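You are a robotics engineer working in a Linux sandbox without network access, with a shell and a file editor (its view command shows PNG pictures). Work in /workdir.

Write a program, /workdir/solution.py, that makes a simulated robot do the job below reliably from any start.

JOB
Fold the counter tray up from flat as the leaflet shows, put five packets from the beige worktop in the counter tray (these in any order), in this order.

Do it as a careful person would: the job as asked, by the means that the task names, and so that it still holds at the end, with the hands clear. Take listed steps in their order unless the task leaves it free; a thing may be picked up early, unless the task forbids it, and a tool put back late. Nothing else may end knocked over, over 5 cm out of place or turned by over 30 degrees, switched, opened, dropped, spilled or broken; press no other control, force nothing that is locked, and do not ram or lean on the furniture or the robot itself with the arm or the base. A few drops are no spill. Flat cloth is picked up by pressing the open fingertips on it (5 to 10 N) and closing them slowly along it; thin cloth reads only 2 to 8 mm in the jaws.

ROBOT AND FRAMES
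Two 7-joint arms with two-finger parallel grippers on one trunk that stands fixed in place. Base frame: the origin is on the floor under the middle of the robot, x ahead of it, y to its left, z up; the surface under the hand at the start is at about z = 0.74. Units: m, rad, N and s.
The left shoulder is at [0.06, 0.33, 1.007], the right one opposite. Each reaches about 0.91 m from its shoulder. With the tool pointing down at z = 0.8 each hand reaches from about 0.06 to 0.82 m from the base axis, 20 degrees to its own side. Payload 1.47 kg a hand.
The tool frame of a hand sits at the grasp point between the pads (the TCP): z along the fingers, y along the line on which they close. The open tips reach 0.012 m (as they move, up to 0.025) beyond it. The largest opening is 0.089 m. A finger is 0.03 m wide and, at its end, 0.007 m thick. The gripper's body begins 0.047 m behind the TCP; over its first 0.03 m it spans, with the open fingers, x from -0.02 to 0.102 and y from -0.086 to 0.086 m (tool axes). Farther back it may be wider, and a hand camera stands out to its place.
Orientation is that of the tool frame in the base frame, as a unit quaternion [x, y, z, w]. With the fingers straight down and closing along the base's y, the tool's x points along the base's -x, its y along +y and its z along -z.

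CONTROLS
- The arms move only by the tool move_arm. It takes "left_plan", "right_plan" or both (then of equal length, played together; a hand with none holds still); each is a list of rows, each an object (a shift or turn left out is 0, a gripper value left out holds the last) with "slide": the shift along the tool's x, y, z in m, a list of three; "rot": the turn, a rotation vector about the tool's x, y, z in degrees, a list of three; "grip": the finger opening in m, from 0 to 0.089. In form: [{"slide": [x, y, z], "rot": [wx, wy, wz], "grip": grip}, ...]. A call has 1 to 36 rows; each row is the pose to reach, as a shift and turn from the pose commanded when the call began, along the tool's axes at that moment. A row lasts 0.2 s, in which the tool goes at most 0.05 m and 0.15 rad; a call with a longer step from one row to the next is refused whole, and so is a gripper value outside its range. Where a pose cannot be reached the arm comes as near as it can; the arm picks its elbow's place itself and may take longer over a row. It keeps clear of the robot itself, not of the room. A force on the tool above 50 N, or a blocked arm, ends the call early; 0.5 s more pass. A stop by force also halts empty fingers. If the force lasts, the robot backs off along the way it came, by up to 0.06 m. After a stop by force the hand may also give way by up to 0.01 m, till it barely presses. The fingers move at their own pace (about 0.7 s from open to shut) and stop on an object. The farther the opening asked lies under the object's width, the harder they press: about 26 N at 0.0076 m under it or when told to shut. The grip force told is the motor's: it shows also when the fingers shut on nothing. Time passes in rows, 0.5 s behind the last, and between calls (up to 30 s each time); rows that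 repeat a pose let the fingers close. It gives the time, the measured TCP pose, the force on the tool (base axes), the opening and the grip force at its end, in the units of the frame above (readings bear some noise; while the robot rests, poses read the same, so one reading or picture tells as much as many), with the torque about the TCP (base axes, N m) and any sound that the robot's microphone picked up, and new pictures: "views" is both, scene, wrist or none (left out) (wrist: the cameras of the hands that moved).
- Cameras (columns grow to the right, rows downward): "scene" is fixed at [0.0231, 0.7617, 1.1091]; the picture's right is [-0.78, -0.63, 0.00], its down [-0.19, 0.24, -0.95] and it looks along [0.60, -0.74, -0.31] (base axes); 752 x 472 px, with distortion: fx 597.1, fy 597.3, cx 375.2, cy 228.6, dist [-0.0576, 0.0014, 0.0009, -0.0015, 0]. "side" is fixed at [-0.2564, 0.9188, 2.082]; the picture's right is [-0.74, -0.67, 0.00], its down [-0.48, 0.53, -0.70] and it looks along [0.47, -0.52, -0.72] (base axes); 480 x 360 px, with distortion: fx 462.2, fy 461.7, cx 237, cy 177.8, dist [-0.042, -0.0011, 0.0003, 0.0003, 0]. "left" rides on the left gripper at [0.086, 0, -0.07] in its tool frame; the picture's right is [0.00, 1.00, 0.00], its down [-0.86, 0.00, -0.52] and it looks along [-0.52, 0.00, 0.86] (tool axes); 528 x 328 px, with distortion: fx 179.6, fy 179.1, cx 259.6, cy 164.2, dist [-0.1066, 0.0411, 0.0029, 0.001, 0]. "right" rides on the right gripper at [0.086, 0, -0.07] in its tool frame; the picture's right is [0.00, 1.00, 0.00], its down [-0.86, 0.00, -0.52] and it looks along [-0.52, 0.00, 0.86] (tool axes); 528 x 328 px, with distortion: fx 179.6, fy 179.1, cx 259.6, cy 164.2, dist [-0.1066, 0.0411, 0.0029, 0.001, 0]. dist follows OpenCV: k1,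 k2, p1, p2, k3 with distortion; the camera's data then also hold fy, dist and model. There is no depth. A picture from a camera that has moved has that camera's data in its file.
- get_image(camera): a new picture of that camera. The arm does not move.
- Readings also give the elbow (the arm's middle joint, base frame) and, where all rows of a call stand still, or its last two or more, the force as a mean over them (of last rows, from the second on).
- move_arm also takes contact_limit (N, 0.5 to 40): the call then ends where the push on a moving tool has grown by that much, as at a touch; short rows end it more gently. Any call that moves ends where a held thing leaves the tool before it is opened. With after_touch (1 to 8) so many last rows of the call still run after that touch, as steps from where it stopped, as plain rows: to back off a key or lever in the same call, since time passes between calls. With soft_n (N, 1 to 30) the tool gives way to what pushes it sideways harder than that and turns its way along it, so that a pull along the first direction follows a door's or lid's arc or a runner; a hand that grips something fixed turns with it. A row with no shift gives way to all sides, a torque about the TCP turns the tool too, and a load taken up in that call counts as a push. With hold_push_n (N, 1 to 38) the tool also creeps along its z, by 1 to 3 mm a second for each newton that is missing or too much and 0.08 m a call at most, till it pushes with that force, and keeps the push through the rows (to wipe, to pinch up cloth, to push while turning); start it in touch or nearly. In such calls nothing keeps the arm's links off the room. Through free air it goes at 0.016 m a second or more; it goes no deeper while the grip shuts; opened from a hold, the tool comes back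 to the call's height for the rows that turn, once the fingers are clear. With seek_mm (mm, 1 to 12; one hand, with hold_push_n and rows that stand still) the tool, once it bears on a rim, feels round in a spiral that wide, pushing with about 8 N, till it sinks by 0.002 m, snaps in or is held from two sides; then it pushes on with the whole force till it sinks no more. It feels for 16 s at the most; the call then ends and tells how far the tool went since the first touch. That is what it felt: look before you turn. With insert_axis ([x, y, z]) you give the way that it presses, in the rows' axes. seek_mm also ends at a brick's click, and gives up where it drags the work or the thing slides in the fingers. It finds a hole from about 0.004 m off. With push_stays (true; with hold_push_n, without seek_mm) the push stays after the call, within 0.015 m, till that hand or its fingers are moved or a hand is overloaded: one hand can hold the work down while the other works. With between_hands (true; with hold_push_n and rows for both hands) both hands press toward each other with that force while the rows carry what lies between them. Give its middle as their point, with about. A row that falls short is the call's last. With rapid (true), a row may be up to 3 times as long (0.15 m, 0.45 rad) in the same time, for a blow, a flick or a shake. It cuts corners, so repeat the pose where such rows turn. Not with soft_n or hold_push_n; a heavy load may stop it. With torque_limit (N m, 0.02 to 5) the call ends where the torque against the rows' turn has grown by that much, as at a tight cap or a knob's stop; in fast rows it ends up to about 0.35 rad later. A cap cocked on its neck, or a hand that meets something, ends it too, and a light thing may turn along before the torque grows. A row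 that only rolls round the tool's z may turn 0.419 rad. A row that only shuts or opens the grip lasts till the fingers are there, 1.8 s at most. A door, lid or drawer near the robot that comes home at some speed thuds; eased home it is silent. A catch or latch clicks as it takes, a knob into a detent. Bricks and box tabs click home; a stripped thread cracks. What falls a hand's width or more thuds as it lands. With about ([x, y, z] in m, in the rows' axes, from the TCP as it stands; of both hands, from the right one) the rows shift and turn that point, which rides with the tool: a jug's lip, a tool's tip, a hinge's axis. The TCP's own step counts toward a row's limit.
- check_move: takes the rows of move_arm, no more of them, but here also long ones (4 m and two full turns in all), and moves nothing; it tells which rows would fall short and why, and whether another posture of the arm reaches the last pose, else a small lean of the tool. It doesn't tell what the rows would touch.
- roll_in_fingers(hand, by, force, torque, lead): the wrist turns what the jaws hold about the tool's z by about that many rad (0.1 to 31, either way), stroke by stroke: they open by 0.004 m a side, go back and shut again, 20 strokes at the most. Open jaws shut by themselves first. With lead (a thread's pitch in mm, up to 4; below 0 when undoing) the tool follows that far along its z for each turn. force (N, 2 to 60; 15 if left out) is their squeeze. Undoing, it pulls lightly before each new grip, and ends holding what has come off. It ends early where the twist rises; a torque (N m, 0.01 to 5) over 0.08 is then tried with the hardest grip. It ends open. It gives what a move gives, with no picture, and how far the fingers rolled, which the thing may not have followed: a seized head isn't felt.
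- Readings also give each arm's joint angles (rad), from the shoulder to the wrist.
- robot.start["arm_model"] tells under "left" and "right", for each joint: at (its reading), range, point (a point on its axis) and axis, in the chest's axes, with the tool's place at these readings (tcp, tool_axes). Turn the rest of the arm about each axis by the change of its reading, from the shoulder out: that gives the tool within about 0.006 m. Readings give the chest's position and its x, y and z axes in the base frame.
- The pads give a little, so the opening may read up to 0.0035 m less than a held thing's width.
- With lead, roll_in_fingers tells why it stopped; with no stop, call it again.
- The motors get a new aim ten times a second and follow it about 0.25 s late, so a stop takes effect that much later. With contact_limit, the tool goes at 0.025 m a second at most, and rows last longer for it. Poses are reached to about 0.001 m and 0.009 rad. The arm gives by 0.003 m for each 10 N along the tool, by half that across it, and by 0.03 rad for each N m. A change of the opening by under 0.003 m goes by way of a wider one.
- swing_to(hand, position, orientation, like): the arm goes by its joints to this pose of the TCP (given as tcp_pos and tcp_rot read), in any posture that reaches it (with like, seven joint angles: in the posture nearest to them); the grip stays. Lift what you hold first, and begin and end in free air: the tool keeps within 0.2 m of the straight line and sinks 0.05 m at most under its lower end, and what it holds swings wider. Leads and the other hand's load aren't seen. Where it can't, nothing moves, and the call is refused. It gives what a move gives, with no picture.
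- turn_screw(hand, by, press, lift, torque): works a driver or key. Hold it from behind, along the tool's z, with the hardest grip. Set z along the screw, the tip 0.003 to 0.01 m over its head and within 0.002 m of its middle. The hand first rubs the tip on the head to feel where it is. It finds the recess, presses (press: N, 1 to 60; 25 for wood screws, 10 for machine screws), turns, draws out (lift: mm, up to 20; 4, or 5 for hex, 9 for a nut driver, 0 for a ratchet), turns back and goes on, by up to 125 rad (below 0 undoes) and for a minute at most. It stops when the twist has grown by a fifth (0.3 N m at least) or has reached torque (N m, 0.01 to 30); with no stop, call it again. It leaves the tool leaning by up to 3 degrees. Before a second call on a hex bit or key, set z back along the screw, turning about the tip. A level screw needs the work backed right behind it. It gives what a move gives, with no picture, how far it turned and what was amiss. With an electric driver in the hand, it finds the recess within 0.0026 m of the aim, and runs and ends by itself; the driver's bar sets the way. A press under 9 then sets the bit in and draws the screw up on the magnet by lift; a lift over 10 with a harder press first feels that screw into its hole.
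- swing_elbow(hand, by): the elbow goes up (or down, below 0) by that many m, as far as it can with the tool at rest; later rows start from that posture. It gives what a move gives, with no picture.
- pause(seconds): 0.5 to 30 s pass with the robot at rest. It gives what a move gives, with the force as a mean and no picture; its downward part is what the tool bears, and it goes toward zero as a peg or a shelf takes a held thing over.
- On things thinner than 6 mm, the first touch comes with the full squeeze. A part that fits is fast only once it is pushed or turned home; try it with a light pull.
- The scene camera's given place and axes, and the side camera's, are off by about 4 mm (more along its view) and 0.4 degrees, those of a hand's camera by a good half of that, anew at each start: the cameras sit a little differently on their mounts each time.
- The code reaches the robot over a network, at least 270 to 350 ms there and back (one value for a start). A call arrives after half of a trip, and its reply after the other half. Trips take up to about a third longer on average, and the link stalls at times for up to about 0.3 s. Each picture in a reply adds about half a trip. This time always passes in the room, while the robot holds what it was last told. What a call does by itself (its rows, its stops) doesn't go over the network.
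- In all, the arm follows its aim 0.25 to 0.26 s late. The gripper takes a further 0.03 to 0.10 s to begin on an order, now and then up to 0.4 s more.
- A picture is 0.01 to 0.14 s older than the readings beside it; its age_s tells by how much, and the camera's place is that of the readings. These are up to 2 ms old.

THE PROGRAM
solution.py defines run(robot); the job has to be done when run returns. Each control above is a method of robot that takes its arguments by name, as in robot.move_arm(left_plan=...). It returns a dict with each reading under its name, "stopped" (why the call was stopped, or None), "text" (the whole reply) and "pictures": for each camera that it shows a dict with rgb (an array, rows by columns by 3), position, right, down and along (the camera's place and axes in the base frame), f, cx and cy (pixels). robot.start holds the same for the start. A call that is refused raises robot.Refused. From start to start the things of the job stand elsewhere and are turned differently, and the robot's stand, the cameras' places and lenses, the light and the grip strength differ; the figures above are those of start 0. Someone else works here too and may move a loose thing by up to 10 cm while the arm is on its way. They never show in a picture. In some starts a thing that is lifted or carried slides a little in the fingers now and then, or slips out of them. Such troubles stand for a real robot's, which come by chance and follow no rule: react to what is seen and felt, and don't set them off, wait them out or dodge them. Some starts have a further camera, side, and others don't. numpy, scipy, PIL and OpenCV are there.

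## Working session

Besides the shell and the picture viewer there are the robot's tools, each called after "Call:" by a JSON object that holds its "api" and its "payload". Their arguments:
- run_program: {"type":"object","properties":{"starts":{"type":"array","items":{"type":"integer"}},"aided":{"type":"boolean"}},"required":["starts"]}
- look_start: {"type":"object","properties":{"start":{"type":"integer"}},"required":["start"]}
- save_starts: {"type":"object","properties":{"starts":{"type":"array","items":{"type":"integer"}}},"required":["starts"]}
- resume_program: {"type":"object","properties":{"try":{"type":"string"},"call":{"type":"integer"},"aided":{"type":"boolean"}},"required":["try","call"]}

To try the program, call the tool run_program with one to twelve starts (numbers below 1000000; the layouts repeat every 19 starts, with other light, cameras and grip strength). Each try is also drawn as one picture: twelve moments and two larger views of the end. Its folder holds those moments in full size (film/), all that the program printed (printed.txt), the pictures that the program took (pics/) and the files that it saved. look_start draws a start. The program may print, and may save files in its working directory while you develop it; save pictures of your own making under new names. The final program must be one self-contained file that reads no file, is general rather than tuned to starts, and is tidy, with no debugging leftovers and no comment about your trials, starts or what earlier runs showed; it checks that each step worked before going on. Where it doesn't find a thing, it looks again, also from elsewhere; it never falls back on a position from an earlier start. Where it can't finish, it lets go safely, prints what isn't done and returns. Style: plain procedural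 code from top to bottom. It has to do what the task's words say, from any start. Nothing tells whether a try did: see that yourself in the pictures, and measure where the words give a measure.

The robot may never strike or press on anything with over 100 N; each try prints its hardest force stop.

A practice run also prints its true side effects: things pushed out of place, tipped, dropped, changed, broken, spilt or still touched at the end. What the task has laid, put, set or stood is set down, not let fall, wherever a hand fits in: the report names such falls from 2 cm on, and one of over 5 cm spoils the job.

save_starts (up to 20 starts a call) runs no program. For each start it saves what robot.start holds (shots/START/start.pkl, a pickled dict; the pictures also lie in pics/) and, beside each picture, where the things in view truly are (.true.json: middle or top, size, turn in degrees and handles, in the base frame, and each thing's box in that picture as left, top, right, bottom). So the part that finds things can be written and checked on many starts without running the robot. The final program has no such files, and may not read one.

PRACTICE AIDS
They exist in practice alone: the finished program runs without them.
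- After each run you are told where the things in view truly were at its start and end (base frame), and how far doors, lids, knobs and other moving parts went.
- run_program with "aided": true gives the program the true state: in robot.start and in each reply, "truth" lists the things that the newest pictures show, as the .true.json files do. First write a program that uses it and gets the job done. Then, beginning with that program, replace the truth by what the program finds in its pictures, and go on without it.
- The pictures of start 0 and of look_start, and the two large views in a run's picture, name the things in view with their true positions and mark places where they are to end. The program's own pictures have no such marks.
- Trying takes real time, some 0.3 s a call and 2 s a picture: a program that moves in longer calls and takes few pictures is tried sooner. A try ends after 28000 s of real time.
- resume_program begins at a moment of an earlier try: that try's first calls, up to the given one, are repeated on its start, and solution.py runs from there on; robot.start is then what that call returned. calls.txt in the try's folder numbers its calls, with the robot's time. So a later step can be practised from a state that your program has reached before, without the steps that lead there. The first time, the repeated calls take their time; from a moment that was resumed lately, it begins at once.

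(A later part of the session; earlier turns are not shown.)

```bash
cd /workdir && cat src/6_packets.py src/7_main.py; echo ------; cat dev/mk.sh dev/hooks.py dev/full.py dev/t.py; cat dev/short.sh dev/lg.sh dev/c.sh
```

```text
# ---------------------------------------------------------------- packets, and room to work

GRASP_HEIGHT, GRASP_OPENING, SQUEEZE, CARRY = 0.031, 0.062, 0.030, 0.105
FINGER_BOX = ((0.015, PACKET_WIDTH / 2 + 0.012),)
# Packets lie crosswise in the tray and in a zigzag, which leaves room for the fingers: places from its middle.
ZIGZAG = np.array([(0.028 * (-1) ** abs(i), 0.048 * i, np.pi / 2) for i in range(-2, 3)])


def box_points(box):
    return place_grid((0, 0, 0), (*box, 0), (box[0] / 3, box[1] / 3, 1))


def hand_for(place):
    return "left" if place[1] > state["tray"][1] else "right"


def grasp_at(hand, place, heading=-45):
    """The pose that closes across a packet, with the camera nearest that heading. Far off, the wrist leans back."""
    c, u, _ = axes(place)
    camera = min((u, -u), key=lambda way: abs(heading_of(hand, pointing_down(way)) - heading))
    home = (SHOULDER * (1, SIDE[hand], 1) - c) * (1, 1, 0)
    for lean in range(0, 36, 5):
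        pose = c + UP * GRASP_HEIGHT, leaning(home, lean) @ pointing_down(camera), GRASP_OPENING
        if stretch(hand, raised(pose, CRUISE - GRASP_HEIGHT)) < REACH:
            break
    return pose


def is_far(place):
    return grasp_at(hand_for(place), place)[1][2, 2] > -0.99


def by_its_ends(place):
    """Whether a packet lies so near a wall or another packet that the fingers have more room at its ends."""
    walls = [(HALF_LENGTH - 0.004, HALF_WIDTH)]
    outside = np.sign(clearance(state["tray"], axes(place)[0], walls))
    others = [other for other in state["packets"] + state["inside"] if np.linalg.norm((other - place)[:2]) > 0.025]

    def finger_room(*box):
        points = in_base(place, box_points(box))
        return min([(outside * clearance(state["tray"], points, walls)).min() - 0.012]
                   + [clearance(other, points, PACKET_BOX).min() + 0.008 for other in others])

    return finger_room(0.015, 0.039) < min(0, finger_room(0.052, 0.015) - 0.004)


def holding(hand):
    return hand in state["taken"] and measured(hand)[2] > SQUEEZE and state["reply"][hand + "_gripper_force"] > 3


def find_again(hand, place):
    """Look at a packet on the worktop from right above it."""
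    for _ in range(4):
        travel({hand: raised(grasp_at(hand, place), CRUISE - GRASP_HEIGHT)})
        views = look([hand])
        found = find_packets(views, place[:2], (0.025, 0.025), 1)
        if not found:
            break
        shift, place = np.linalg.norm((found[0] - place)[:2]), found[0]
        if shift < 0.015:
            return place
    raise Failed("a packet was not where it had been seen")


def pick(hand, place):
    """Grip the packet at that place. Gives the pose that does."""
    grasp = opened(grasp_at(hand, place + (0, 0, np.pi / 2)), 0.089) if by_its_ends(place) else grasp_at(hand, place)
    travel({hand: raised(grasp, 0.06)})
    lower({hand: grasp})
    move({hand: [opened(grasp, SQUEEZE)] * 2})
    state["taken"] = {hand: grasp}
    if not holding(hand):
        raise Failed("the fingers closed on no packet")
    return grasp


def set_down(hand, goal, slack=0.018):
    """Carry the held packet to the goal, lower it till it bears on something, and let go."""
    goal = opened(goal, SQUEEZE)
    travel({hand: raised(goal, CARRY - GRASP_HEIGHT)}, CARRY)
    if holding(hand):
        move({hand: [raised(goal, -0.005)]}, 0.005, contact_limit=3)
    if not holding(hand):
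        raise Failed("a packet slipped out of the fingers")
    if measured(hand)[0][2] > goal[0][2] + slack:
        raise Failed("a packet met something on its way down")
    release = opened(measured(hand), min(measured(hand)[2] + 0.0095, 0.089))
    move({hand: [release] * 2})
    state["taken"] = {}
    move({hand: [raised(release, CRUISE - GRASP_HEIGHT)]}, 0.02)


def in_the_way(packet, places):
    """Whether a packet lies where the blank slides through these places, or where the hands fold it at the last."""
    hull = packet_parts([packet])[0]
    return clearance(places[-1], hull, WORKSPACE).min() < 0 or any(clearance(place, hull, BLANK + FLANKS).min() < 0.008 for place in places)


def park(index, places):
    """Move a packet to the nearest free spot within easy reach that is out of the tray's way."""
    packet = state["packets"][index]
    hand = hand_for(packet)
    spots = place_grid(packet, (0.3, 0.3, 0), (0.015, 0.015, 1))
    good = (room("to_edge", spots) > 0.06) & (room("to_back", spots) > 0.08) & (spots[:, 1] * SIDE[hand] > 0.05)
    good &= np.hypot(spots[:, 0] - SHOULDER[0], np.abs(spots[:, 1]) - SHOULDER[1]) < REACH - 0.04
    for other in state["packets"][:index] + state["packets"][index + 1:]:
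        good &= np.linalg.norm((spots - other)[:, :2], axis=1) > 0.095
    spots = sorted(spots[good], key=lambda spot: np.linalg.norm(spot - packet))
    nudges = [(0.015 * a, 0.015 * b, 0) for a, b in CORNERS]
    spot = next((spot for spot in spots if not any(in_the_way(spot + nudge, places) for nudge in nudges)), None)
    if spot is None:
        raise Failed("there was no free spot for a packet")
    packet = find_again(hand, packet)
    grasp = pick(hand, packet)
    set_down(hand, (grasp[0] + np.r_[(spot - packet)[:2], 0], *grasp[1:]))
    state["packets"][index] = np.r_[spot[:2], packet[2]]
    travel({hand: lookout(hand)})


def shortfall(places, back):
    """By how much each place misses what the next folds need, with that hand at the far wall: at most 0 is good."""
    def at(*points):
        return in_base(places, [(u, v, 0) for u, v in points])[..., :2]

    def overreach(hand, u, v):
        return np.hypot(np.linalg.norm(at((u * SIDE[hand], v))[:, 0] - SHOULDER[:2] * (1, SIDE[hand]), axis=1), 0.1) - REACH

    if min(state["folds"]["wall", side] for side in (1, -1)) < 60:
        borne = at((0, -0.145), (0.153, -0.09), (-0.153, -0.09), (0.285, 0), (-0.285, 0))
        needs = [overreach(back, 0.018, 0.168), 0.2 * (0.02 - places[:, 2] * SIDE[back]), 0.45 - places[:, 0]]
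    else:
        borne = at((0.153, -0.105), (-0.153, -0.105), (0.285, -0.02), (-0.285, -0.02))
        needs = [overreach(hand, 0.16, 0.13) for hand in HANDS] + [0.43 - places[:, 0]]
    tall = at(*[(u, 0.129) for u in np.linspace(-0.22, 0.22, 7)], (0.26, 0.07), (-0.26, 0.07))
    return np.max(needs + [0.005 - room("to_edge", borne).min(axis=1), 0.06 - room("to_back", tall).min(axis=1),
                           np.abs(places[:, 1]) - 0.15, 0.2 * (np.abs(places[:, 2]) - 0.45)], axis=0)


def working_place():
    """The nearest place where the tray can be folded, and the hand for its far wall there."""
    for hand in HANDS:
        if shortfall(state["tray"][None], hand)[0] <= 0:
            return state["tray"], hand
    places = place_grid((0.55, 0, 0), (0.12, 0.15, 0.45), (0.005, 0.01, 0.025))
    effort = np.linalg.norm((places - state["tray"]) * (1, 1, 0.25), axis=1)
    cost = np.array([effort + 20 * np.maximum(shortfall(places, hand) + 0.015, 0) for hand in HANDS])
    hand, best = np.unravel_index(np.argmin(cost), cost.shape)
    return places[best], HANDS[hand]


def slide_tray(goal):
    """Take the card lightly between two pads at its ends and slide it to the goal."""
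    for lean in range(0, 25, 4):
        if max(stretch(hand, end_pose(hand, (at_ends(hand)[2], 0), 4.5, side=-lean)) for hand in HANDS) < REACH - 0.01:
            break
    pose = flank(at_ends, -lean)
    move({hand: [pose(hand, 0.008, 0, (0, 1)), pose(hand, 0, 0, (5, 1))] for hand in HANDS}, 0.004)
    for state["tray"] in np.linspace(state["tray"], goal, 4)[1:]:
        move({hand: [pose(hand, 0, 0.0005, (5, 0))] for hand in HANDS}, 0.008)
    move({hand: [pose(hand, 0.008, 0.001), pose(hand, 0.008, 0.07)] for hand in HANDS})
    locate_tray()


def make_room():
    """Bring the tray to where both hands can fold it, with no packet in the way."""
    for _ in range(3):
        goal, state["back"] = working_place()
        places = np.linspace(state["tray"], goal, 8)
        for index, packet in enumerate(state["packets"]):
            if in_the_way(packet, places):
                park(index, places)
        locate_tray()
        if np.linalg.norm((goal - state["tray"]) * (1, 1, 0.25)) < 0.012:
            return
        slide_tray(goal)


def from_tray(slot):
    """A place that is given from the tray's middle, in the base frame."""
    return np.r_[in_base(state["tray"], [(slot[1], slot[0], 0)])[0, :2], state["tray"][2] + slot[2]]


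def plan_slots():
    """Places from the tray's middle, from right to left, for the packets that are not yet in it, and how crowded they are."""
    count = PACKET_COUNT - len(state["inside"])
    spots = place_grid((0, 0, 0), (0.028, 0.096, 0), (0.007, 0.008, 1))
    slots = np.vstack([spots, spots + (0, 0, np.pi / 2)])
    places = np.array([from_tray(slot) for slot in slots])
    points = in_base(places, np.vstack([box_points(box) for box in PACKET_BOX + FINGER_BOX]))

    def overlap(place, boxes):
        return np.maximum(0.002 - clearance(place, points, boxes), 0).sum(axis=1)

    def cost(plan):
        return alone[plan].sum() + np.triu(paired[plan][:, plan], 1).sum()

    alone = 0.01 * np.linalg.norm((slots[:, None] - ZIGZAG) * (1, 1, 0.01), axis=2).min(axis=1)
    alone += sum(overlap(place, PACKET_BOX) for place in state["inside"])
    paired = np.array([overlap(place, PACKET_BOX + FINGER_BOX) for place in places])
    paired = (paired + paired.T) / 2
    plans = [list(np.argsort(alone)[:count])] + np.random.default_rng(0).integers(len(slots), size=(300, count)).tolist()
    for plan in plans:
        for _ in range(4 * count):
            plan.pop(0)
            plan.append(np.argmin(alone + paired[plan].sum(axis=0)))
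    plan = min(plans, key=cost)
    return sorted(slots[plan], key=lambda slot: slot[1]), cost(plan)


def straighten():
    """Take the packet that lies most askew in the tray to a place where it leaves room for the rest."""
    askew = [min(np.linalg.norm((from_tray(slot) - packet)[:2]) for slot in ZIGZAG) for packet in state["inside"]]
    packet = state["inside"].pop(np.argmax(askew))
    goal = min((from_tray(slot) for slot in plan_slots()[0]), key=lambda place: np.linalg.norm((place - packet)[:2]))
    hand = hand_for(packet)
    travel({OTHER[hand]: lookout(OTHER[hand], 0.19, 0.26)})
    turned = np.pi / 2 * by_its_ends(packet)
    pick(hand, packet)
    set_down(hand, grasp_at(hand, goal + (0, 0, turned)))
    state["inside"].append(goal)


def stow(hand, packet, slot):
    """Put a packet in the tray."""
    travel({OTHER[hand]: lookout(OTHER[hand], 0.19, 0.26)})
    packet = find_again(hand, packet)
    if by_its_ends(packet):
        raise Failed("there was no room to grip a packet")
    pick(hand, packet)
    travel({hand: opened(raised(grasp_at(hand, from_tray(slot)), CARRY - GRASP_HEIGHT + CARD), SQUEEZE)}, CARRY)
    if holding(hand):
        confirm_tray(HANDS)
    set_down(hand, raised(grasp_at(hand, from_tray(slot)), CARD))


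def fill_tray():
    """Stow the packets from the tray's middle outward, so that none is carried over another, and count them."""
    for index, packet in enumerate(state["packets"]):
        if is_far(packet) or by_its_ends(packet):
            park(index, [state["tray"]])
    if state["packets"] and plan_slots()[1] > 0.05:
        straighten()
    slots = plan_slots()[0] if state["packets"] else []
    state["packets"].sort(key=lambda packet: abs(packet[1] - state["tray"][1]))
    while state["packets"]:
        hand = hand_for(state["packets"][0])
        count = sum(hand_for(packet) == hand for packet in state["packets"])
        stow(hand, state["packets"][0], slots.pop(count - 1 if hand == "right" else -count))
        state["packets"].pop(0)
    locate_tray()
    look_inside()
    if len(state["inside"]) < PACKET_COUNT:
        raise Failed(f"only {len(state['inside'])} packets were seen in the tray")


# ---------------------------------------------------------------- the job

def begin(robot):
    folds = {("wall", side): 0.0 for side in (1, -1)}
    folds.update({("ear", side, end): 0.0 for side in (1, -1) for end in (1, -1)})
    folds.update({(crease, end): 0.0 for crease in FLAP for end in (1, -1)})
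    state.update(robot=robot, reply=robot.start, table=0.74, mount={hand: np.zeros(6) for hand in HANDS},
                 beige={}, folds=folds, packets=[], inside=[], taken={}, clicks=0, tabs={1: 0, -1: 0})
    state["aim"] = {hand: measured(hand) for hand in HANDS}


def let_go():
    """Ease every push, put a held packet back where it lay, and lift both hands clear."""
    for hand in HANDS:
        with contextlib.suppress(Failed):
            position, rotation, opening = measured(hand)
            if np.linalg.norm(force_on(hand)) > 4:
                move({hand: [(position + unit(force_on(hand)) * 0.004, rotation, state["aim"][hand][2])]})
            if holding(hand):
                set_down(hand, state["taken"][hand], CARRY)
            elif opening > CARD and state["reply"][hand + "_gripper_force"] > 3:
                move({hand: [opened(state["aim"][hand], opening + 0.015)] * 2})
    state["taken"] = {}
    for hand in HANDS:
        with contextlib.suppress(Failed):
            move({hand: [raised(state["aim"][hand], max(state["table"] + CRUISE - measured(hand)[0][2], 0))]}, 0.02)


def persist(step, arguments, tries):
    """Do a step. Where it fails, let go, look at everything anew, clear the way and try again."""
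    for attempt in range(tries):
        try:
            if attempt and step is not survey:
                take_stock()
            if attempt and step not in (survey, make_room, fill_tray):
                make_room()
            return step(*arguments)
        except Failed:
            let_go()
            if attempt == tries - 1:
                raise


def run(robot):
    begin(robot)
    steps = (("find the tray", survey, (), 1),
             ("make room", make_room, (), 6),
             ("fold the long walls up", fold_walls, (), 6),
             ("bring the ends within reach", make_room, (), 6),
             ("fold the left ears in", fold_ears, ("left",), 6),
             ("fold the right ears in", fold_ears, ("right",), 6),
             ("roll the left end over and lock it", fold_end, ("left",), 6),
             ("roll the right end over and lock it", fold_end, ("right",), 6),
             ("put five packets in the tray", fill_tray, (), 12))
    for i, (_, step, arguments, tries) in enumerate(steps):
        try:
            persist(step, arguments, tries)
        except Failed as failure:
            print(f"Stopped: {failure}. Not done: {'; '.join(left[0] for left in steps[i:])}.")
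            return
    with contextlib.suppress(Failed):
        travel({hand: lookout(hand, 0.25, 0.26) for hand in HANDS})
    print("The tray is folded and locked, and five packets lie in it.")
------
# mk.sh test.py [checkpoint.pkl]
cd /workdir; cat src/*.py dev/hooks.py $1 > solution.py
if [ -n "$2" ]; then python3 -c "
import base64,sys; print('SAVED = %r' % base64.b64encode(open('$2','rb').read()))" >> solution.py; fi
python3 -c "import ast; ast.parse(open('solution.py').read())"

# ======================================================== dev hooks
import sys, pickle, base64, time as _time
np.set_printoptions(precision=1, suppress=True, linewidth=250)
_LOG = open('log.txt', 'w')
D = dict(calls=0, truth={}, packets=[], verbose=True, scene=False, seen=set())
def log(*a): print(*a, file=_LOG, flush=True)
def _wrap(a): return (a + np.pi / 2) % np.pi - np.pi / 2
def _note(r):
    tr = r.get('truth')
    if not tr: return
    if isinstance(tr, dict): tr = tr.get('things', tr)
    D['prev_packets'] = D.get('now_packets', []); D['now_packets'] = [t for t in tr if t['name'] == 'packet']; D['last_packets'] = D['now_packets'] + D['prev_packets']
    for t in tr:
        if t['name'] == 'packet': D['packets'] = [p for p in D['packets'] if np.hypot(p['centre'][0] - t['centre'][0], p['centre'][1] - t['centre'][1]) > 0.03] + [t]
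        else: D['truth'][t['name']] = t
def _pl(t): return np.array([t['centre'][0], t['centre'][1], _wrap(np.radians(t['yaw'] - 90))])
def _err(a, b): return np.r_[(a[:2] - b[:2]) * 1000, np.degrees(_wrap(a[2] - b[2]))]
def true_folds():
    T = D['truth']
    if 'counter tray' not in T: return {}
    c, u, v = axes(_pl(T['counter tray'])); f = {}
    for n, t in T.items():
        if 'now' not in t: continue
        d = np.array(t['pivot']) - c; e, s = int(np.sign(d @ u)), int(np.sign(d @ v))
        k = ('ear', s, e) if 'ear' in n else ('outer', e) if 'outer' in n else ('inner', e) if 'inner' in n else ('top', e) if 'top' in n else ('wall', s)
        f[k] = t['now']
    return f
def angles():
    f = true_folds()
    if not f: return ''
    g = lambda *k: '%.0f' % f[k] if k in f else '?'
    return 'W %s %s | ' % (g('wall', 1), g('wall', -1)) + ' | '.join('%s E %s %s F %s %s %s' % (n, g('ear', 1, e), g('ear', -1, e), g('outer', e), g('top', e), g('inner', e)) for n, e in (('L', 1), ('R', -1))) + (' tilt %s' % D['truth']['counter tray']['tilt'] if D['truth']['counter tray']['tilt'] else '')
def tray_err():
    return str(_err(state['tray'], _pl(D['truth']['counter tray']))) if 'counter tray' in D['truth'] and 'tray' in state else ''
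class Spy:
    def __init__(s, robot): s._r = robot; s.start = robot.start; s.Refused = robot.Refused; _note(robot.start)
    def __getattr__(s, n):
        f = getattr(s._r, n)
        def g(**kw):
            r = f(**kw); D['calls'] += 1; _note(r)
            if r.get('heard'): log('      heard', r['heard'])
            if r.get('stopped'): log('      STOP', D['calls'], r['stopped'][:130])
            if n != 'check_move' and 'out of reach' in r.get('text', ''): log('      REACH', [l for l in r['text'].split('\n') if 'out of reach' in l][0][:220])
            return r
        return g
_move = move
def move(ways, step=0.04, **options):
    fr = sys._getframe(1); who = '%s:%d' % (fr.f_code.co_name, fr.f_lineno - fr.f_code.co_firstlineno)
    try: return _move(ways, step, **options)
    finally:
        if D['verbose'] and fr.f_code.co_name not in ('travel', 'feel_down'):
            if D['scene']: state['robot'].get_image(camera='scene')
            c, u, v = axes(state['tray']) if 'tray' in state else (0, np.eye(3)[1], np.eye(3)[0]); B = np.array([u, v, UP])
            log('   %d %s' % (D['calls'], who), ' | '.join('%s e%s f%s g%.1f/%.0f' % (h[0], B @ (measured(h)[0] - ways[h][-1][0]) * 1000 if h in ways else '', np.round(B @ force_on(h)).astype(int), measured(h)[2] * 1000, state['reply'][h + '_gripper_force']) for h in HANDS if h in ways or np.linalg.norm(force_on(h)) > 3).replace('  ', ' ').replace('[ ', '['), angles() if D['scene'] else '')
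def _logged(name, after):
    f = globals()[name]
    def g(*a, **k):
        r = f(*a, **k); after(r, *a, **k); return r
    globals()[name] = g
_logged('locate_tray', lambda r, free=(): log('  located', D['calls'], np.round(state['tray'] * (1000, 1000, 57.3)).astype(int), 'err', tray_err(), D['fit'], ' '.join('%s=%.0f' % (''.join(map(str, k)), state['folds'][k]) for k in sorted({*free, ('wall', 1), ('wall', -1)})), '||', angles()))
_logged('confirm_tray', lambda r, hands: log('  confirmed err', tray_err(), D['fit']))
_logged('feel_down', lambda r, poses: log('  felt', {h[0]: round(1000 * x, 1) for h, x in r.items()}))
def packet_errs():
    return [np.round(min((_err(q, _pl(t)) for t in D['packets']), key=lambda e: np.hypot(*e[:2]))).astype(int) for q in state['packets']] if D['packets'] else len(state['packets'])
_logged('survey', lambda r: log('survey', np.round(state['tray'] * (1000, 1000, 57.3)).astype(int), 'err', tray_err(), 'mounts', *[m * 1000 for m in state['mount'].values()], 'packets', *np.atleast_1d(packet_errs())))
def checkpoint(name):
    log('== %s call %d t=%.0f' % (name, D['calls'], state['reply']['time']))
    pickle.dump((D['calls'], {k: v for k, v in state.items() if k not in ('robot', 'reply')}), open('cp_%d.pkl' % D['calls'], 'wb'))
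_begin = begin
def begin(robot):
    _begin(Spy(robot))
    if 'SAVED' in globals():
        D['calls'], saved = pickle.loads(base64.b64decode(SAVED)); state.update(saved); state['taken'] = {}; D['steps'] = 0
        state['reply'] = state['robot'].pause(seconds=0.5)
_fit_outline = fit_outline
def fit_outline(*a, **k):
    r = _fit_outline(*a, **k); D['fit'] = 'share %.2f sd %s' % (r[2], r[1][:3] * (1000, 1000, 57.3)); return r
_fit_tray = fit_tray
def fit_tray(views, place, free=(), mounts=False):
    r = _fit_tray(views, place, free, mounts)
    if r is None or D.get('dump'):
        if r is None: log('  NOFIT', D['calls'], D['fit'], angles())
        pickle.dump(([{k: (x.astype(np.float16) if getattr(x, 'ndim', 0) == 2 and x.size > 100 else x) for k, x in w.items()} for w in views], place, free, {k: v for k, v in state.items() if k not in ('robot', 'reply')}, D['truth']), open('fit_%d.pkl' % D['calls'], 'wb'))
    return r
def dump_views(name, views):
    pickle.dump((views, {k: v for k, v in state.items() if k not in ('robot', 'reply')}, D['truth'], D.get('last_packets', [])), open('%s_%d.pkl' % (name, D['calls']), 'wb'))

_persist = persist
def persist(step, arguments, tries):
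    name = step.__name__ + str(arguments or '')
    D['steps'] = D.get('steps', 0) + 1
    if D['steps'] <= state.get('done_steps', 0): return
    if D['steps'] > D.get('stop_after', 99): raise Failed('dev stop')
    _persist(step, arguments, tries); state['done_steps'] = D['steps']; checkpoint(name + ' ' + angles())
_let_go = let_go
def let_go():
    import traceback; e = sys.exc_info()[1]
    log('FAILED', D['calls'], e, [(f.name, f.lineno) for f in traceback.extract_tb(e.__traceback__)][1:5] if e else '', angles()); state['robot'].get_image(camera='scene'); log('   now', angles()); _let_go()
_find_inside = find_inside
def find_inside(views):
    r = _find_inside(views)
    if D.get('dump_inside', True): dump_views('inside', [{k: (x.astype(np.float16) if getattr(x, 'ndim', 0) == 2 and x.size > 100 else x) for k, x in w.items()} for w in views])
    log('  inside', len(r), *[np.round(min((_err(q, _pl(t)) for t in D['last_packets']), key=lambda e: np.hypot(*e[:2]))).astype(int) for q in r] if D.get('last_packets') else []); return r
_logged('take_stock', lambda r: log('  stock', len(state['inside']), *[np.round(p * (1000, 1000, 57.3)).astype(int) for p in state['packets']]))
_logged('park', lambda r, i, places: log('  parked', np.round(state['packets'][i] * (1000, 1000, 57.3)).astype(int)))
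_logged('working_place', lambda r: log('  working place', np.round(r[0] * (1000, 1000, 57.3)).astype(int), r[1]))
_logged('plan_slots', lambda r: log('  slots %.3f' % r[1], *[np.round(p * (1000, 1000, 57.3)).astype(int) for p in r[0]]))
def joint_log():
    _g = Spy.__getattr__
    def getattr_(s, n):
        f = _g(s, n)
        def g(**kw):
            r = f(**kw)
            if n in ('move_arm', 'pause'):
                log('    J', D['calls'], *['%s %s p %s F %s' % (h[0], np.round(np.degrees(r[h + '_joint angles']), 1), np.round(np.array(r[h + '_tcp_pos']) * 1000, 1), np.round(r[h + '_contact_force']).astype(int)) for h in HANDS])
            return r
        return g
    Spy.__getattr__ = getattr_
D['dump'] = False
REROLL = ((0.275, 0.02, 25, 0.07, 1), (0.225, 0.052, 25, 0.07, 1), (0.19, 0.07, 25, 0.07, 1), (0.158, 0.072, 25, 0.07, 1), (0.14, 0.064, 25, 0.07, 1), (0.125, 0.056, 20, 0.07, 1),
   (0.125, 0.056, 15, 0.035, 1), (0.125, 0.055, 5, 0, 1), (0.125, 0.055, -10, 0.004, -1), (0.124, 0.055, -10, 0.04, -1), (0.12, 0.053, -8, 0.085, -1), (0.112, 0.04, 0, 0.085, -1), (0.11, 0.036, 0, 0.05, -1))
def run(robot):
    begin(robot)
    hand = HAND; end = SIDE[hand]
    state['robot'].get_image(camera='scene')
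    state['aim'] = {h: measured(h) for h in HANDS}
    state['tray'] = _pl(D['truth']['counter tray']); state['folds'].update(true_folds()); log(angles())
    locate_tray()
    hold_tray(OTHER[hand])
    poses = [end_pose(hand, (out, up), lean, opening=opening, finger=finger) for out, up, lean, opening, finger in REROLL]
    travel({hand: raised(poses[0], 0.09)})
    lower({hand: poses[0]})
    D['scene'] = True
    for p in poses[1:]:
        move({hand: [p]}, 0.006)
    lock_end(hand); press_end(hand)
HAND = 'right'
sh /workdir/dev/lg.sh ${1:-1} "$2" | sed -E 's/np.float64//g; s/ e\[[^]]*\]//g; s/ sd \[[^]]*\]//; s/-0 /0 /g; s/ \| L E 0 0 F 0 0 -?0 \| R E 0 0 F 0 0 -?0//; s/stopped in //; s/; the commanded.*//' | cut -c1-170
# lg.sh [n runs] [grep pattern]
for d in $(ls -d /workdir/runs/* | tail -${1:-1}); do echo "## $d"; grep -E "${2:-.}" $d/log.txt | sed -E 's/\[ +/[/g; s/([^ ]) +/\1 /g' | cut -c1-250; tail -4 $d/printed.txt | cut -c1-250; done
# c.sh RUN FROM TO [exclude]
sed -E 's/\[ +/[/g; s/([^ ]) +/\1 /g; s/np.float64//g; s/ sd \[[^]]*\]//; s/ e\[[^]]*\]//g; s/-0 /0 /g; s/ \| L E 0 0 F 0 0 -?0 \| R E 0 0 F 0 0 -?0//; s/stopped in //; s/; the commanded.*//' /workdir/runs/$1/log.txt | awk -v a=$2 -v b=$3 '{n=0; if ($1 ~ /^[0-9]+$/) n=$1; else if ($2 ~ /^[0-9]+$/ && $1 != "stock" && $1 != "inside") n=$2; if (n) cur=n+0; if (cur>=a && cur<=b) print}' | grep -vE "${4:-hold_tray|confirmed|felt}" | cut -c1-200
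```

```bash
cd /workdir && cat dev/pries.py; python3 dev/pries.py 093 | cut -c1-220 | head -60; ls runs | tail -14
```

```text
import re,sys,glob
for f in sorted(sum((glob.glob('/workdir/runs/%s_*/log.txt'%n) for n in sys.argv[1:]),[])):
    L=open(f).read().replace('np.float64','').split('\n'); out=[]
    for i,l in enumerate(L):
        if re.search(r' pry:\d+ ',l) and i+1<len(L) and 'play' in L[i+1]:
            F=lambda l:[ [int(x) for x in m.split()] for m in re.findall(r' f\[([^\]]*)\]',l)]
            felt=[x for x in L[max(0,i-3):i] if 'felt' in x]
            felt=dict(re.findall(r"'(\w)': \(?(-?[\d.]+)",felt[-1])) if felt else {}
            pl=[x for x in L[i+1:i+6] if 'play' in x][:2]
            res=next((x for x in L[i:] if 'located' in x or 'FAILED' in x),'')
            res=re.sub(r'.*(\|\||\]) W','W',res)
            a=F(pl[0]); b=F(pl[1]) if len(pl)>1 else []
            kind='wall' if abs(a[0][1])>abs(a[0][0]) else 'end'
            m=re.search(r'W (\S+) (\S+) .*F (\S+ \S+ \S+) \|.*F (\S+ \S+ \S+)',res)
            out.append('   %s %s felt %s/%s z0 %s | %s | %s -> %s'%(l.split()[0],kind,felt.get('l'),felt.get('r'),[x[2] for x in F(l)],a,b, (m.group(1,2) if kind=='wall' else m.group(3,4)) if m else res[:30]))
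    print(f.split('/')[-2]); print('\n'.join(x.replace(', ',' ').replace("'",'') for x in out))
093_start19
   65 wall felt 2.1/-0.9 z0 [3 5] | [[0 -16 3] [-1 19 10]] | [[4 -20 4] [-3 18 7]] -> (18 -0)
   81 wall felt 1.1/-1.1 z0 [6 5] | [[0 -14 5] [0 20 9]] | [[1 -5 0] [0 4 1]] -> (42 1)
   116 wall felt 1.9/0.6 z0 [5 6] | [[-1 -15 0] [0 20 16]] | [[2 -11 5] [-1 17 16]] -> (88 20)
   130 wall felt 2.2/2.2 z0 [6 5] | [[-1 -14 5] [2 21 14]] | [[1 -4 2] [1 8 15]] -> (88 42)
   208 end felt -1.0/-1.0 z0 [5 3] | [[15 0 6] [-9 0 3]] | [[9 1 5] [-9 2 5]] -> (0 0 10 0 -0 -0)
   256 end felt -2.4/-2.0 z0 [5 7] | [[12 2 9] [-8 0 3]] | [[9 2 8] [-9 -1 4]] -> (90 94 85 0 7 8)
093_start20
   64 wall felt 0.5/0.6 z0 [5 5] | [[-1 -15 4] [-2 18 10]] | [[4 -19 6] [-2 18 7]] -> (16 0)
   79 wall felt 0.7/0.5 z0 [6 5] | [[-2 -14 4] [-1 17 10]] | [[1 -9 2] [-1 7 4]] -> (35 1)
   111 wall felt 0.6/0.5 z0 [5 6] | [[1 -16 2] [2 22 13]] | [[2 -13 8] [0 17 16]] -> (87 25)
   127 wall felt -0.7/0.5 z0 [8 6] | [[-1 -13 6] [1 20 16]] | [[1 -4 1] [0 9 16]] -> (87 40)
   226 end felt -1.0/0.4 z0 [5 5] | [[13 1 4] [-11 3 4]] | [[11 -2 7] [-9 1 6]] -> (0 0 12 0 -0 0)
   273 end felt -2.3/0.6 z0 [5 3] | [[12 1 10] [-11 0 4]] | [[9 2 10] [-10 1 4]] -> (90 94 85 1 5 10)
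093_start22
   68 wall felt 1.9/-2.5 z0 [3 5] | [[1 -15 3] [-1 19 9]] | [[3 -19 4] [-4 20 7]] -> (16 0)
   84 wall felt 0.5/-0.9 z0 [6 6] | [[-1 -16 5] [-1 18 11]] | [[1 -7 2] [-1 7 4]] -> (38 1)
   118 wall felt -0.5/2.0 z0 [6 7] | [[-2 -16 2] [-1 21 14]] | [[2 -14 8] [-2 18 18]] -> (88 19)
   133 wall felt 0.9/2.0 z0 [4 6] | [[0 -15 5] [-1 20 15]] | [[0 -4 2] [-1 9 15]] -> (88 40)
   212 end felt -1.0/0.9 z0 [5 9] | [[14 0 6] [-9 -1 8]] | [[11 0 7] [-9 -2 10]] -> (0 2 11 -0 0 0)
   258 end felt -2.4/1.9 z0 [4 2] | [[12 2 9] [-9 0 0]] | [[8 0 11] [-7 0 3]] -> (90 94 86 1 8 6)
093_start25
   35 wall felt -0.9/0.9 z0 [6 6] | [[0 19 10] [3 -16 5]] | [[3 20 9] [-2 -18 8]] -> (17 -0)
   52 wall felt 0.5/0.5 z0 [5 5] | [[1 17 9] [2 -13 6]] | [[1 9 5] [0 -13 5]] -> (32 1)
   84 wall felt 2.0/0.4 z0 [5 8] | [[1 21 12] [0 -17 1]] | [[1 18 14] [-3 -13 8]] -> (88 21)
   99 wall felt 1.9/0.4 z0 [4 5] | [[0 21 12] [-1 -16 7]] | [[0 9 15] [0 -4 1]] -> (88 41)
   196 end felt -1.0/-2.6 z0 [4 8] | [[12 1 3] [-14 2 10]] | [[11 0 7] [-11 0 11]] -> (0 3 12 0 0 0)
   241 end felt -1.1/-2.2 z0 [6 5] | [[10 2 6] [-11 -1 6]] | [[9 2 7] [-9 -1 4]] -> (89 91 88 1 4 10)
093_start28
   43 wall felt 0.9/0.4 z0 [6 4] | [[0 -15 4] [0 19 9]] | [[1 0 -1] [0 -1 3]] -> (0 0)
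   92 wall felt 2.1/2.1 z0 [1 5] | [[2 -16 -1] [-1 17 7]] | [[-1 -3 4] [2 3 -2]] -> (2 0)
   144 wall felt 0.8/-0.8 z0 [8 7] | [[0 -11 1] [-1 16 10]] | [[3 -17 4] [-2 16 5]] -> (22 0)
   159 wall felt 2.0/0.5 z0 [3 6] | [[-2 -14 2] [-2 18 9]] | [[0 -4 0] [0 5 1]] -> (40 1)
   188 wall felt 1.9/3.4 z0 [4 5] | [[1 -17 2] [1 19 12]] | [[3 -14 8] [-1 20 12]] -> (87 21)
   202 wall felt 1.9/1.9 z0 [4 6] | [[-2 -15 6] [1 19 14]] | [[0 -4 1] [0 9 16]] -> (87 39)
   297 end felt -2.6/-0.8 z0 [5 6] | [[15 0 4] [-12 0 7]] | [[10 -1 7] [-11 1 8]] -> (0 1 14 0 0 0)
   342 end felt -1.0/0.4 z0 [3 4] | [[14 3 5] [-11 -1 1]] | [[9 2 5] [-9 0 6]] -> (90 95 84 0 1 14)
093_start32
   65 wall felt 0.4/0.9 z0 [5 6] | [[-1 19 10] [1 -18 5]] | [[4 20 9] [-2 -17 6]] -> (15 0)
   81 wall felt 0.4/2.0 z0 [5 2] | [[1 19 11] [1 -16 5]] | [[0 0 0] [-2 -1 2]] -> (24 0)
   99 wall felt -0.7/-1.0 z0 [7 3] | [[2 17 11] [2 -16 1]] | [[-1 7 2] [3 -19 3]] -> (34 0)
   139 wall felt 0.6/-2.4 z0 [8 4] | [[0 16 15] [1 -27 5]] | [[1 15 16] [0 -11 5]] -> (92 29)
   156 wall felt 2.0/-2.4 z0 [5 8] | [[0 12 15] [3 -31 7]] | [[3 6 12] [-1 -5 1]] -> (92 39)
   334 end felt -0.9/-2.5 z0 [4 6] | [[13 0 2] [-16 2 8]] | [[11 -2 8] [-10 -2 9]] -> (0 0 12 -0 -0 0)
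   381 end felt -1.9/-0.9 z0 [5 4] | [[13 2 6] [-15 1 3]] | [[12 0 6] [-12 -1 9]] -> (90 94 85 0 1 16)
093_start33
   73 wall felt 0.5/0.5 z0 [4 5] | [[1 20 8] [2 -16 7]] | [[2 18 8] [-2 -18 7]] -> (20 -0)
   88 wall felt 0.6/2.0 z0 [5 4] | [[2 19 9] [1 -15 4]] | [[0 6 1] [1 -6 1]] -> (40 1)
   118 wall felt 1.9/0.5 z0 [6 8] | [[-1 22 12] [-2 -19 3]] | [[0 19 14] [-2 -14 7]] -> (88 20)
   133 wall felt 0.6/2.2 z0 [7 2] | [[-1 22 15] [-2 -15 6]] | [[1 10 18] [0 -5 2]] -> (88 39)
   211 end felt 0.4/-2.5 z0 [0 7] | [[13 0 3] [-14 2 10]] | [[9 -2 4] [-11 1 11]] -> (0 5 11 0 -0 -0)
   256 end felt -0.9/-1.0 z0 [5 4] | [[8 1 4] [-10 1 5]] | [[8 2 8] [-8 0 4]] -> (90 93 86 1 6 8)
093_start37
   87 wall felt 0.5/0.7 z0 [4 6] | [[2 18 9] [1 -15 4]] | [[1 19 7] [-3 -20 6]] -> (18 0)
   104 wall felt 0.6/-0.9 z0 [5 6] | [[1 19 8] [0 -12 4]] | [[-1 6 3] [0 -8 5]] -> (36 1)
   139 wall felt 0.5/2.0 z0 [7 5] | [[0 20 16] [-2 -14 1]] | [[1 18 15] [-3 -12 8]] -> (88 20)
   154 wall felt 2.0/0.5 z0 [5 2] | [[0 20 12] [-1 -17 8]] | [[1 10 14] [-1 -5 0]] -> (88 40)
   254 end felt -1.0/-2.4 z0 [6 4] | [[14 1 1] [-13 1 11]] | [[11 -1 6] [-11 1 9]] -> (0 0 12 0 -0 0)
   318 end felt 0.4/-0.9 z0 [4 6] | [[12 0 5] [-13 1 10]] | [[5 0 2] [-10 2 8]] -> (1 1 18 0 -0 -0)
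   362 end felt -1.0/-1.1 z0 [7 5] | [[13 2 10] [-12 -1 6]] | [[10 2 10] [-10 0 5]] -> (90 95 84 0 4 10)
090_start3
091_start3
092_start3
093_start19
093_start20
093_start22
093_start25
093_start28
093_start32
093_start33
093_start37
094_start28
095_start28
096_start28
```

```bash
cd /workdir && sh dev/c.sh 093_start28 1 140 | head -70
```

```text
  located 16 [517 155 -13] err [-0.2 -1.8 0.4] share 1.00 wall-1=0 wall1=0 || W ? 0
   20 lower:2 l f[1 0 1] g56.3/0 | r f[0 0 0] g56.3/0 
   25 slide_tray:6 l f[6 0 3] g57.2/3 | r f[-6 1 2] g57.9/4 
   26 slide_tray:8 l f[7 0 1] g57.2/4 | r f[-6 2 1] g57.7/2 
   27 slide_tray:8 l f[6 -2 1] g57.2/3 | r f[-6 1 1] g57.7/3 
   28 slide_tray:8 l f[7 -1 1] g57.2/4 | r f[-6 0 0] g57.7/3 
   29 slide_tray:9 l f[1 0 -1] g55.5/0 | r f[0 0 1] g56.5/0 
  located 32 [475 131 -22] err [0.9 -0.2 0.3] share 0.99 wall-1=0 wall1=0 || W ? 0
  working place [475 131 -22] right
  located 35 [475 131 -22] err [0.8 -0.3 0.3] share 0.99 wall-1=0 wall1=0 || W ? 0
== make_room W ? 0 call 35 t=61
   39 lower:2 l f[0 1 -1] g55.5/0 | r f[0 0 0] g56.5/0 
   43 pry:7 l f[-1 -3 6] g56.5/3 | r f[-1 2 4] g57.2/2 
   44 play:1 l f[0 -15 4] g59.0/8 | r f[0 19 9] g59.1/12 
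      STOP 45 row 5 (left hand): the force on the tool passed its limit at 50 N (the readings are from after the stop)
   45 play:1 l f[1 0 -1] g56.0/0 | r f[0 -1 3] g58.5/0 
FAILED 45 row 5 (left hand): the force on the tool passed its limit at 50 N (the readings are from after the stop)
   now W 0 0
   47 let_go:14 l f[1 -1 0] g55.7/0 
   48 let_go:14 r f[1 0 -2] g59.5/0 
  located 51 [450 151 -21] err [1.8 1.1 0.3] share 0.88 ear-1-1=0 ear-11=-2 ear1-1=-1 ear11=1 inner-1=1 inner1=-4 outer-1=-3 outer1=4 top-1=0 top1=-4 wall-1=1 wall1=-2 || W 0 0
  stock 0 [398 464 0] [473 -279 30] [525 499 -20] [643 -247 39] [682 469 27]
  working place [475 130 -21] right
  located 66 [449 151 -21] err [1.5 0.9 0.3] share 0.96 wall-1=1 wall1=-2 || W 0 0
   70 lower:2 l f[0 -1 0] g55.7/0 | r f[-1 -1 0] g56.2/0 
   75 slide_tray:6 l f[8 1 2] g57.3/4 | r f[-6 -1 2] g57.1/4 
   76 slide_tray:8 l f[8 -1 2] g57.3/4 | r f[-7 -1 0] g57.6/4 
   77 slide_tray:8 l f[7 0 0] g57.3/4 | r f[-7 -1 2] g57.1/4 
   78 slide_tray:8 l f[6 -2 2] g57.3/4 | r f[-7 0 2] g57.1/4 
   79 slide_tray:9 l f[0 1 1] g56.1/0 | r f[0 0 0] g55.6/0 
  located 82 [475 131 -21] err [0.9 0.8 -0.2] share 0.97 wall-1=1 wall1=-2 || W 0 0
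  working place [475 131 -21] right
  located 85 [475 131 -21] err [1. 1.3 -0.2] share 0.96 wall-1=1 wall1=-2 || W 0 0
   89 lower:2 l f[0 1 0] g56.1/0 | r f[0 -1 0] g55.6/0 
   92 pry:7 l f[0 0 1] g56.0/0 | r f[0 2 5] g56.6/2 
   93 play:1 l f[2 -16 -1] g58.8/8 | r f[-1 17 7] g58.5/11 
      STOP 94 row 6 (left hand): the force on the tool passed its limit at 50 N (the readings are from after the stop) (hand on the o
   94 play:1 l f[-1 -3 4] g56.2/0 | r f[2 3 -2] g60.4/0 
FAILED 94 row 6 (left hand): the force on the tool passed its limit at 50 N (the readings are from after the stop) (hand on the other arm)
   now W 2 0 | L E 0 1 F 0 0 0 | R E 0 0 F 0 0 0
   96 let_go:6 l f[1 0 0] g56.5/0 
   97 let_go:14 l f[0 -2 0] g55.9/0 
   98 let_go:14 l e f[0 -3 3] g55.9/0 | r f[0 3 -3] g59.2/0 
  located 101 [440 155 -21] err [1.3 0.4 -0.4] share 0.96 ear-1-1=0 ear-11=-1 ear1-1=0 ear11=1 inner-1=0 inner1=-6 outer-1=-2 outer1=6 top-1=0 top1=-5 wall-1=1 wall1=1 || W 2 0 | L E 0 1 F 0 0 0 | R E
  stock 0 [399 464 0] [473 -279 30] [524 499 -20] [648 -243 37] [681 469 27]
  working place [475 130 -21] right
  located 116 [440 155 -21] err [1.1 0.1 -0.2] share 0.96 wall-1=1 wall1=1 || W 2 0 | L E 0 1 F 0 0 0 | R E 0 0 F 0 0 0
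   120 lower:2 l f[1 -1 -1] g56.5/0 | r f[0 0 0] g56.4/0 
   124 slide_tray:6 l f[8 0 2] g57.6/4 | r f[-6 1 4] g57.6/3 
   125 slide_tray:8 l f[6 -2 4] g57.6/4 | r f[-6 -2 2] g57.6/3 
   126 slide_tray:8 l f[6 0 2] g57.6/4 | r f[-6 0 0] g57.0/3 
   127 slide_tray:8 l f[6 -2 3] g57.6/4 | r f[-6 -1 1] g57.6/3 
   128 slide_tray:9 l f[-1 0 0] g56.2/0 | r f[0 0 0] g56.3/0 
  located 131 [474 132 -21] err [1.3 0.9 0.6] share 0.96 wall-1=1 wall1=1 || W 2 0 | L E 0 1 F 0 0 0 | R E 0 0 F 0 0 0
  working place [474 132 -21] right
  located 134 [474 132 -21] err [1.3 1. 0.6] share 0.96 wall-1=1 wall1=1 || W 2 0 | L E 0 1 F 0 0 0 | R E 0 0 F 0 0 0
   139 lower:2 l f[0 1 0] g56.2/0 | r f[0 1 0] g56.3/0 
```

```bash
cd /workdir && sh dev/c.sh 093_start37 250 345 'confirmed' | head -70; sh dev/c.sh 093_start28 335 440 | head -70
```

```text
   254 pry:7 l f[4 -1 6] g57.2/3 | r f[-3 0 4] g57.3/2 
   255 play:1 l f[14 1 1] g58.7/8 | r f[-13 1 11] g59.7/8 
   256 play:1 l f[11 -1 6] g61.6/7 | r f[-11 1 9] g58.9/7 
   257 play:1 l f[0 0 0] g63.6/0 | r f[-4 1 11] g57.6/4 
   258 pry:13 l f[0 1 1] g79.8/0 | r f[0 1 0] g79.7/0 
  located 261 [547 92 3] err [1.6 1.5 -0.3] share 1.00 wall-1=80 wall1=83 || W 82 81 | L E 92 86 F 0 0 12 | R E 91 89 F 0 0 0
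   265 lower:2 r f[1 0 0] g0.1/22 
   266 hold_tray:8 r f[0 3 8] g0.1/22 
   267 hold_tray:11 r f[2 2 10] g0.1/22 
   268 hold_tray:11 r f[2 2 14] g0.1/22 
   271 lower:2 l f[0 0 0] g55.6/0 | r e f[2 2 15] g0.1/23 
   272 roll_end:9 l f[-1 0 0] g55.6/0 | r e f[0 3 15] g0.1/22 
   274 roll_end:10 l f[-1 0 1] g55.6/0 | r e f[-1 1 15] g0.1/22 
   275 roll_end:11 l f[0 1 0] g0.0/21 | r e f[0 1 14] g0.1/22 
   276 roll_end:12 l f[0 0 -1] g57.8/0 | r e f[0 2 15] g0.1/22 
   277 roll_end:13 l f[-1 1 -1] g47.7/0 | r e f[0 1 15] g0.1/22 
   278 lock_end:2 l f[0 0 0] g39.7/0 | r e f[0 1 16] g0.1/22 
   279 lock_end:3 r f[0 0 0] g0.1/21 
   280 lock_end:5 l f[0 1 1] g2.9/25 
   281 lock_end:9 l f[1 -1 0] g4.4/0 
   282 lock_end:11 l f[0 1 7] g4.4/0 
   283 lock_end:12 l f[0 1 0] g29.8/0 
   285 press_end:5 l f[-1 -1 0] g0.0/23 
   286 press_end:7 l f[0 1 0] g0.0/23 
   287 press_end:8 l f[0 -11 28] g0.0/22 
   288 press_end:9 l f[0 -1 -1] g0.0/23 
FAILED 288 the tabs did not click [('fold_end', 982)] W 82 81 | L E 90 83 F 0 -1 11 | R E 91 89 F 0 0 0
   now W 82 81 | L E 90 83 F 0 -1 11 | R E 91 89 F 0 0 0
   290 let_go:14 l f[1 0 0] g0.0/23 
   291 let_go:14 r f[0 0 1] g0.1/22 
  located 294 [550 94 2] err [1. 0.7 -0.3] share 1.00 ear-1-1=86 ear-11=86 ear1-1=85 ear11=86 inner-1=0 inner1=0 outer-1=1 outer1=4 top-1=0 top1=1 wall-1=84 wall1=90 || W 82 85 | L E 90 83 F 0 -1 11 |
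  stock 0 [515 -337 -31] [626 446 -5] [788 -297 40] [825 396 11] [529 488 -16]
  working place [550 94 2] left
  located 309 [550 94 2] err [1.2 0.8 -0.3] share 1.00 wall-1=84 wall1=90 || W 82 85 | L E 90 83 F 0 -1 11 | R E 91 89 F 0 0 -0
   313 lower:2 l f[1 0 -1] g55.4/0 | r f[-1 0 0] g55.4/0 
  felt {'l': (0.4), 'r': (-0.9)}
   318 pry:7 l f[3 -1 4] g56.2/2 | r f[-4 0 6] g56.9/2 
   319 play:1 l f[12 0 5] g57.9/6 | r f[-13 1 10] g58.9/8 
   320 play:1 l f[5 0 2] g61.1/3 | r f[-10 2 8] g57.9/6 
   321 play:1 l f[1 1 0] g64.2/0 | r f[-3 3 11] g57.3/3 
   322 pry:13 l f[1 -1 0] g79.6/0 | r f[0 -1 0] g80.4/0 
  located 325 [550 93 2] err [1.1 1.2 -0.4] share 1.00 wall-1=84 wall1=90 || W 82 85 | L E 90 83 F 1 1 18 | R E 91 89 F 0 0 -0
   328 lower:2 r f[1 0 0] g0.1/22 
   329 hold_tray:8 r f[1 0 8] g0.1/22 
   330 hold_tray:11 r f[1 1 12] g0.1/22 
   333 lower:2 l f[0 -1 0] g55.9/0 | r e f[1 2 13] g0.1/22 
   334 roll_end:9 l f[0 0 0] g55.9/0 | r e f[2 1 13] g0.1/22 
   336 roll_end:10 l f[3 0 3] g56.2/2 | r e f[0 1 13] g0.1/21 
   337 roll_end:11 l f[-1 0 4] g0.1/22 | r e f[1 1 14] g0.1/22 
   338 roll_end:12 l f[-1 0 3] g57.9/1 | r e f[1 0 14] g0.1/22 
   339 roll_end:13 l f[-1 0 2] g48.0/1 | r e f[0 2 13] g0.1/22 
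   340 lock_end:2 l f[-2 0 0] g41.0/2 | r e f[1 0 13] g0.1/22 
   341 lock_end:3 r f[0 1 1] g0.1/22 
   342 lock_end:5 l f[1 -1 0] g9.3/28 
   343 lock_end:9 l f[-1 0 0] g9.3/20 
      heard click, click
   344 lock_end:11 l f[0 -2 23] g9.3/20 
   345 lock_end:12 l f[1 -1 -1] g29.3/0 
   337 lower:2 l f[0 0 1] g55.8/0 | r f[0 1 0] g55.6/0 
   342 pry:7 l f[2 0 3] g56.2/2 | r f[-1 0 4] g56.2/2 
   343 play:1 l f[14 3 5] g58.6/8 | r f[-11 -1 1] g58.1/6 
   344 play:1 l f[9 2 5] g57.6/6 | r f[-9 0 6] g62.0/6 
   345 play:1 l f[2 -3 8] g57.1/2 | r f[1 0 0] g63.9/0 
   346 pry:13 l f[0 1 0] g79.6/0 | r f[1 0 0] g79.6/0 
  located 349 [486 127 -21] err [1.3 -0.8 0.1] share 0.98 wall-1=84 wall1=87 || W 86 86 | L E 90 90 F 90 95 84 | R E 91 87 F 0 1 14
   352 lower:2 l f[1 -1 -1] g0.2/23 
   360 lower:2 l e f[0 1 13] g0.2/21 | r f[0 0 0] g55.7/0 
   361 roll_end:9 l e f[1 2 13] g0.2/22 | r f[-1 0 0] g55.7/0 
   363 roll_end:10 l e f[1 1 13] g0.2/22 | r f[-3 0 2] g56.8/2 
   364 roll_end:11 l e f[1 1 12] g0.2/22 | r f[0 0 2] g0.0/21 
   365 roll_end:12 l e f[0 1 14] g0.2/22 | r f[1 0 2] g58.4/1 
   366 roll_end:13 l e f[1 1 13] g0.2/22 | r f[0 -1 2] g48.2/1 
      STOP 367 row 11 (left hand): the force on the tool passed its limit at 50 N (the readings are from after the stop); the commande
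   367 lock_end:2 r f[0 0 1] g46.8/15 
   368 fold_end:18 r f[-1 1 0] g88.8/0 
FAILED 368 row 11 (left hand): the force on the tool passed its limit at 50 N (the readings are from after the stop)
   now W 86 86 | L E 90 90 F 90 95 84 | R E 89 88 F 68 57 32
   370 let_go:14 l f[0 -1 0] g0.2/23 
   371 let_go:14 r f[1 0 0] g88.8/0 
  located 374 [486 132 -21] err [1.5 0.3 0.1] share 0.97 ear-1-1=86 ear1-1=86 inner-1=41 outer-1=50 top-1=43 wall-1=84 wall1=87 || W 86 86 | L E 90 90 F 90 95 84 | R E 89 88 F 52 51 30
  stock 0 [473 -279 30] [397 464 1] [525 499 -19] [642 -248 36] [682 470 28]
  working place [486 132 -21] left
  located 389 [485 133 -21] err [0.3 0.6 0.2] share 1.00 wall-1=85 wall1=85 || W 86 86 | L E 90 90 F 90 95 84 | R E 89 88 F 52 51 30
   392 lower:2 l f[0 0 0] g0.1/22 
   399 lower:2 l e f[2 3 12] g0.1/22 | r f[0 -1 0] g56.0/0 
   400 roll_end:9 l e f[0 2 12] g0.1/22 | r f[-1 0 0] g56.0/0 
   401 roll_end:10 l e f[0 2 12] g0.1/22 | r f[0 0 1] g56.6/0 
   402 roll_end:11 l e f[0 2 12] g0.1/22 | r f[0 1 -1] g0.1/22 
   403 roll_end:12 l e f[0 1 13] g0.1/22 | r f[0 -1 0] g57.6/0 
   404 roll_end:13 l e f[-1 2 13] g0.1/22 | r f[-1 -1 1] g48.2/0 
   405 lock_end:2 l e f[1 2 13] g0.1/22 | r f[1 0 1] g39.7/0 
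   406 lock_end:3 l f[-1 0 0] g0.1/23 
   407 lock_end:5 r f[0 0 1] g3.0/25 
   408 lock_end:9 r f[0 0 0] g3.9/0 
   409 lock_end:11 r f[-1 0 6] g3.9/0 
   410 lock_end:12 r f[0 0 0] g30.0/0 
   412 press_end:5 r f[0 0 1] g3.3/25 
   413 press_end:7 r f[1 0 -1] g3.3/25 
   414 press_end:8 r f[-8 -4 28] g3.3/25 
   415 press_end:9 r f[0 0 0] g3.3/25 
FAILED 415 the tabs did not click [('fold_end', 982)] W 86 86 | L E 90 90 F 90 94 85 | R E 92 92 F 23 39 24 tilt 1
   now W 86 86 | L E 90 90 F 90 94 85 | R E 92 92 F 23 39 24 tilt 1
   417 let_go:10 r f[0 0 0] g17.8/0 
   418 let_go:14 l f[0 -1 1] g0.1/22 
   419 let_go:14 r f[0 0 0] g17.8/0 
  located 422 [489 132 -21] err [0.6 0.5 -0.1] share 0.99 ear-1-1=86 ear1-1=86 inner-1=10 outer-1=39 top-1=13 wall-1=90 wall1=90 || W 86 86 | L E 90 90 F 90 94 85 | R E 92 88 F 24 39 24
  stock 0 [473 -279 30] [396 464 1] [526 499 -20] [642 -248 37] [682 469 28]
  working place [489 132 -21] left
  located 437 [487 134 -21] err [-0.9 1.7 -0.1] share 0.99 wall-1=92 wall1=89 || W 86 86 | L E 90 90 F 90 94 85 | R E 92 88 F 24 39 24
   440 lower:2 l f[0 0 0] g0.0/22 
```

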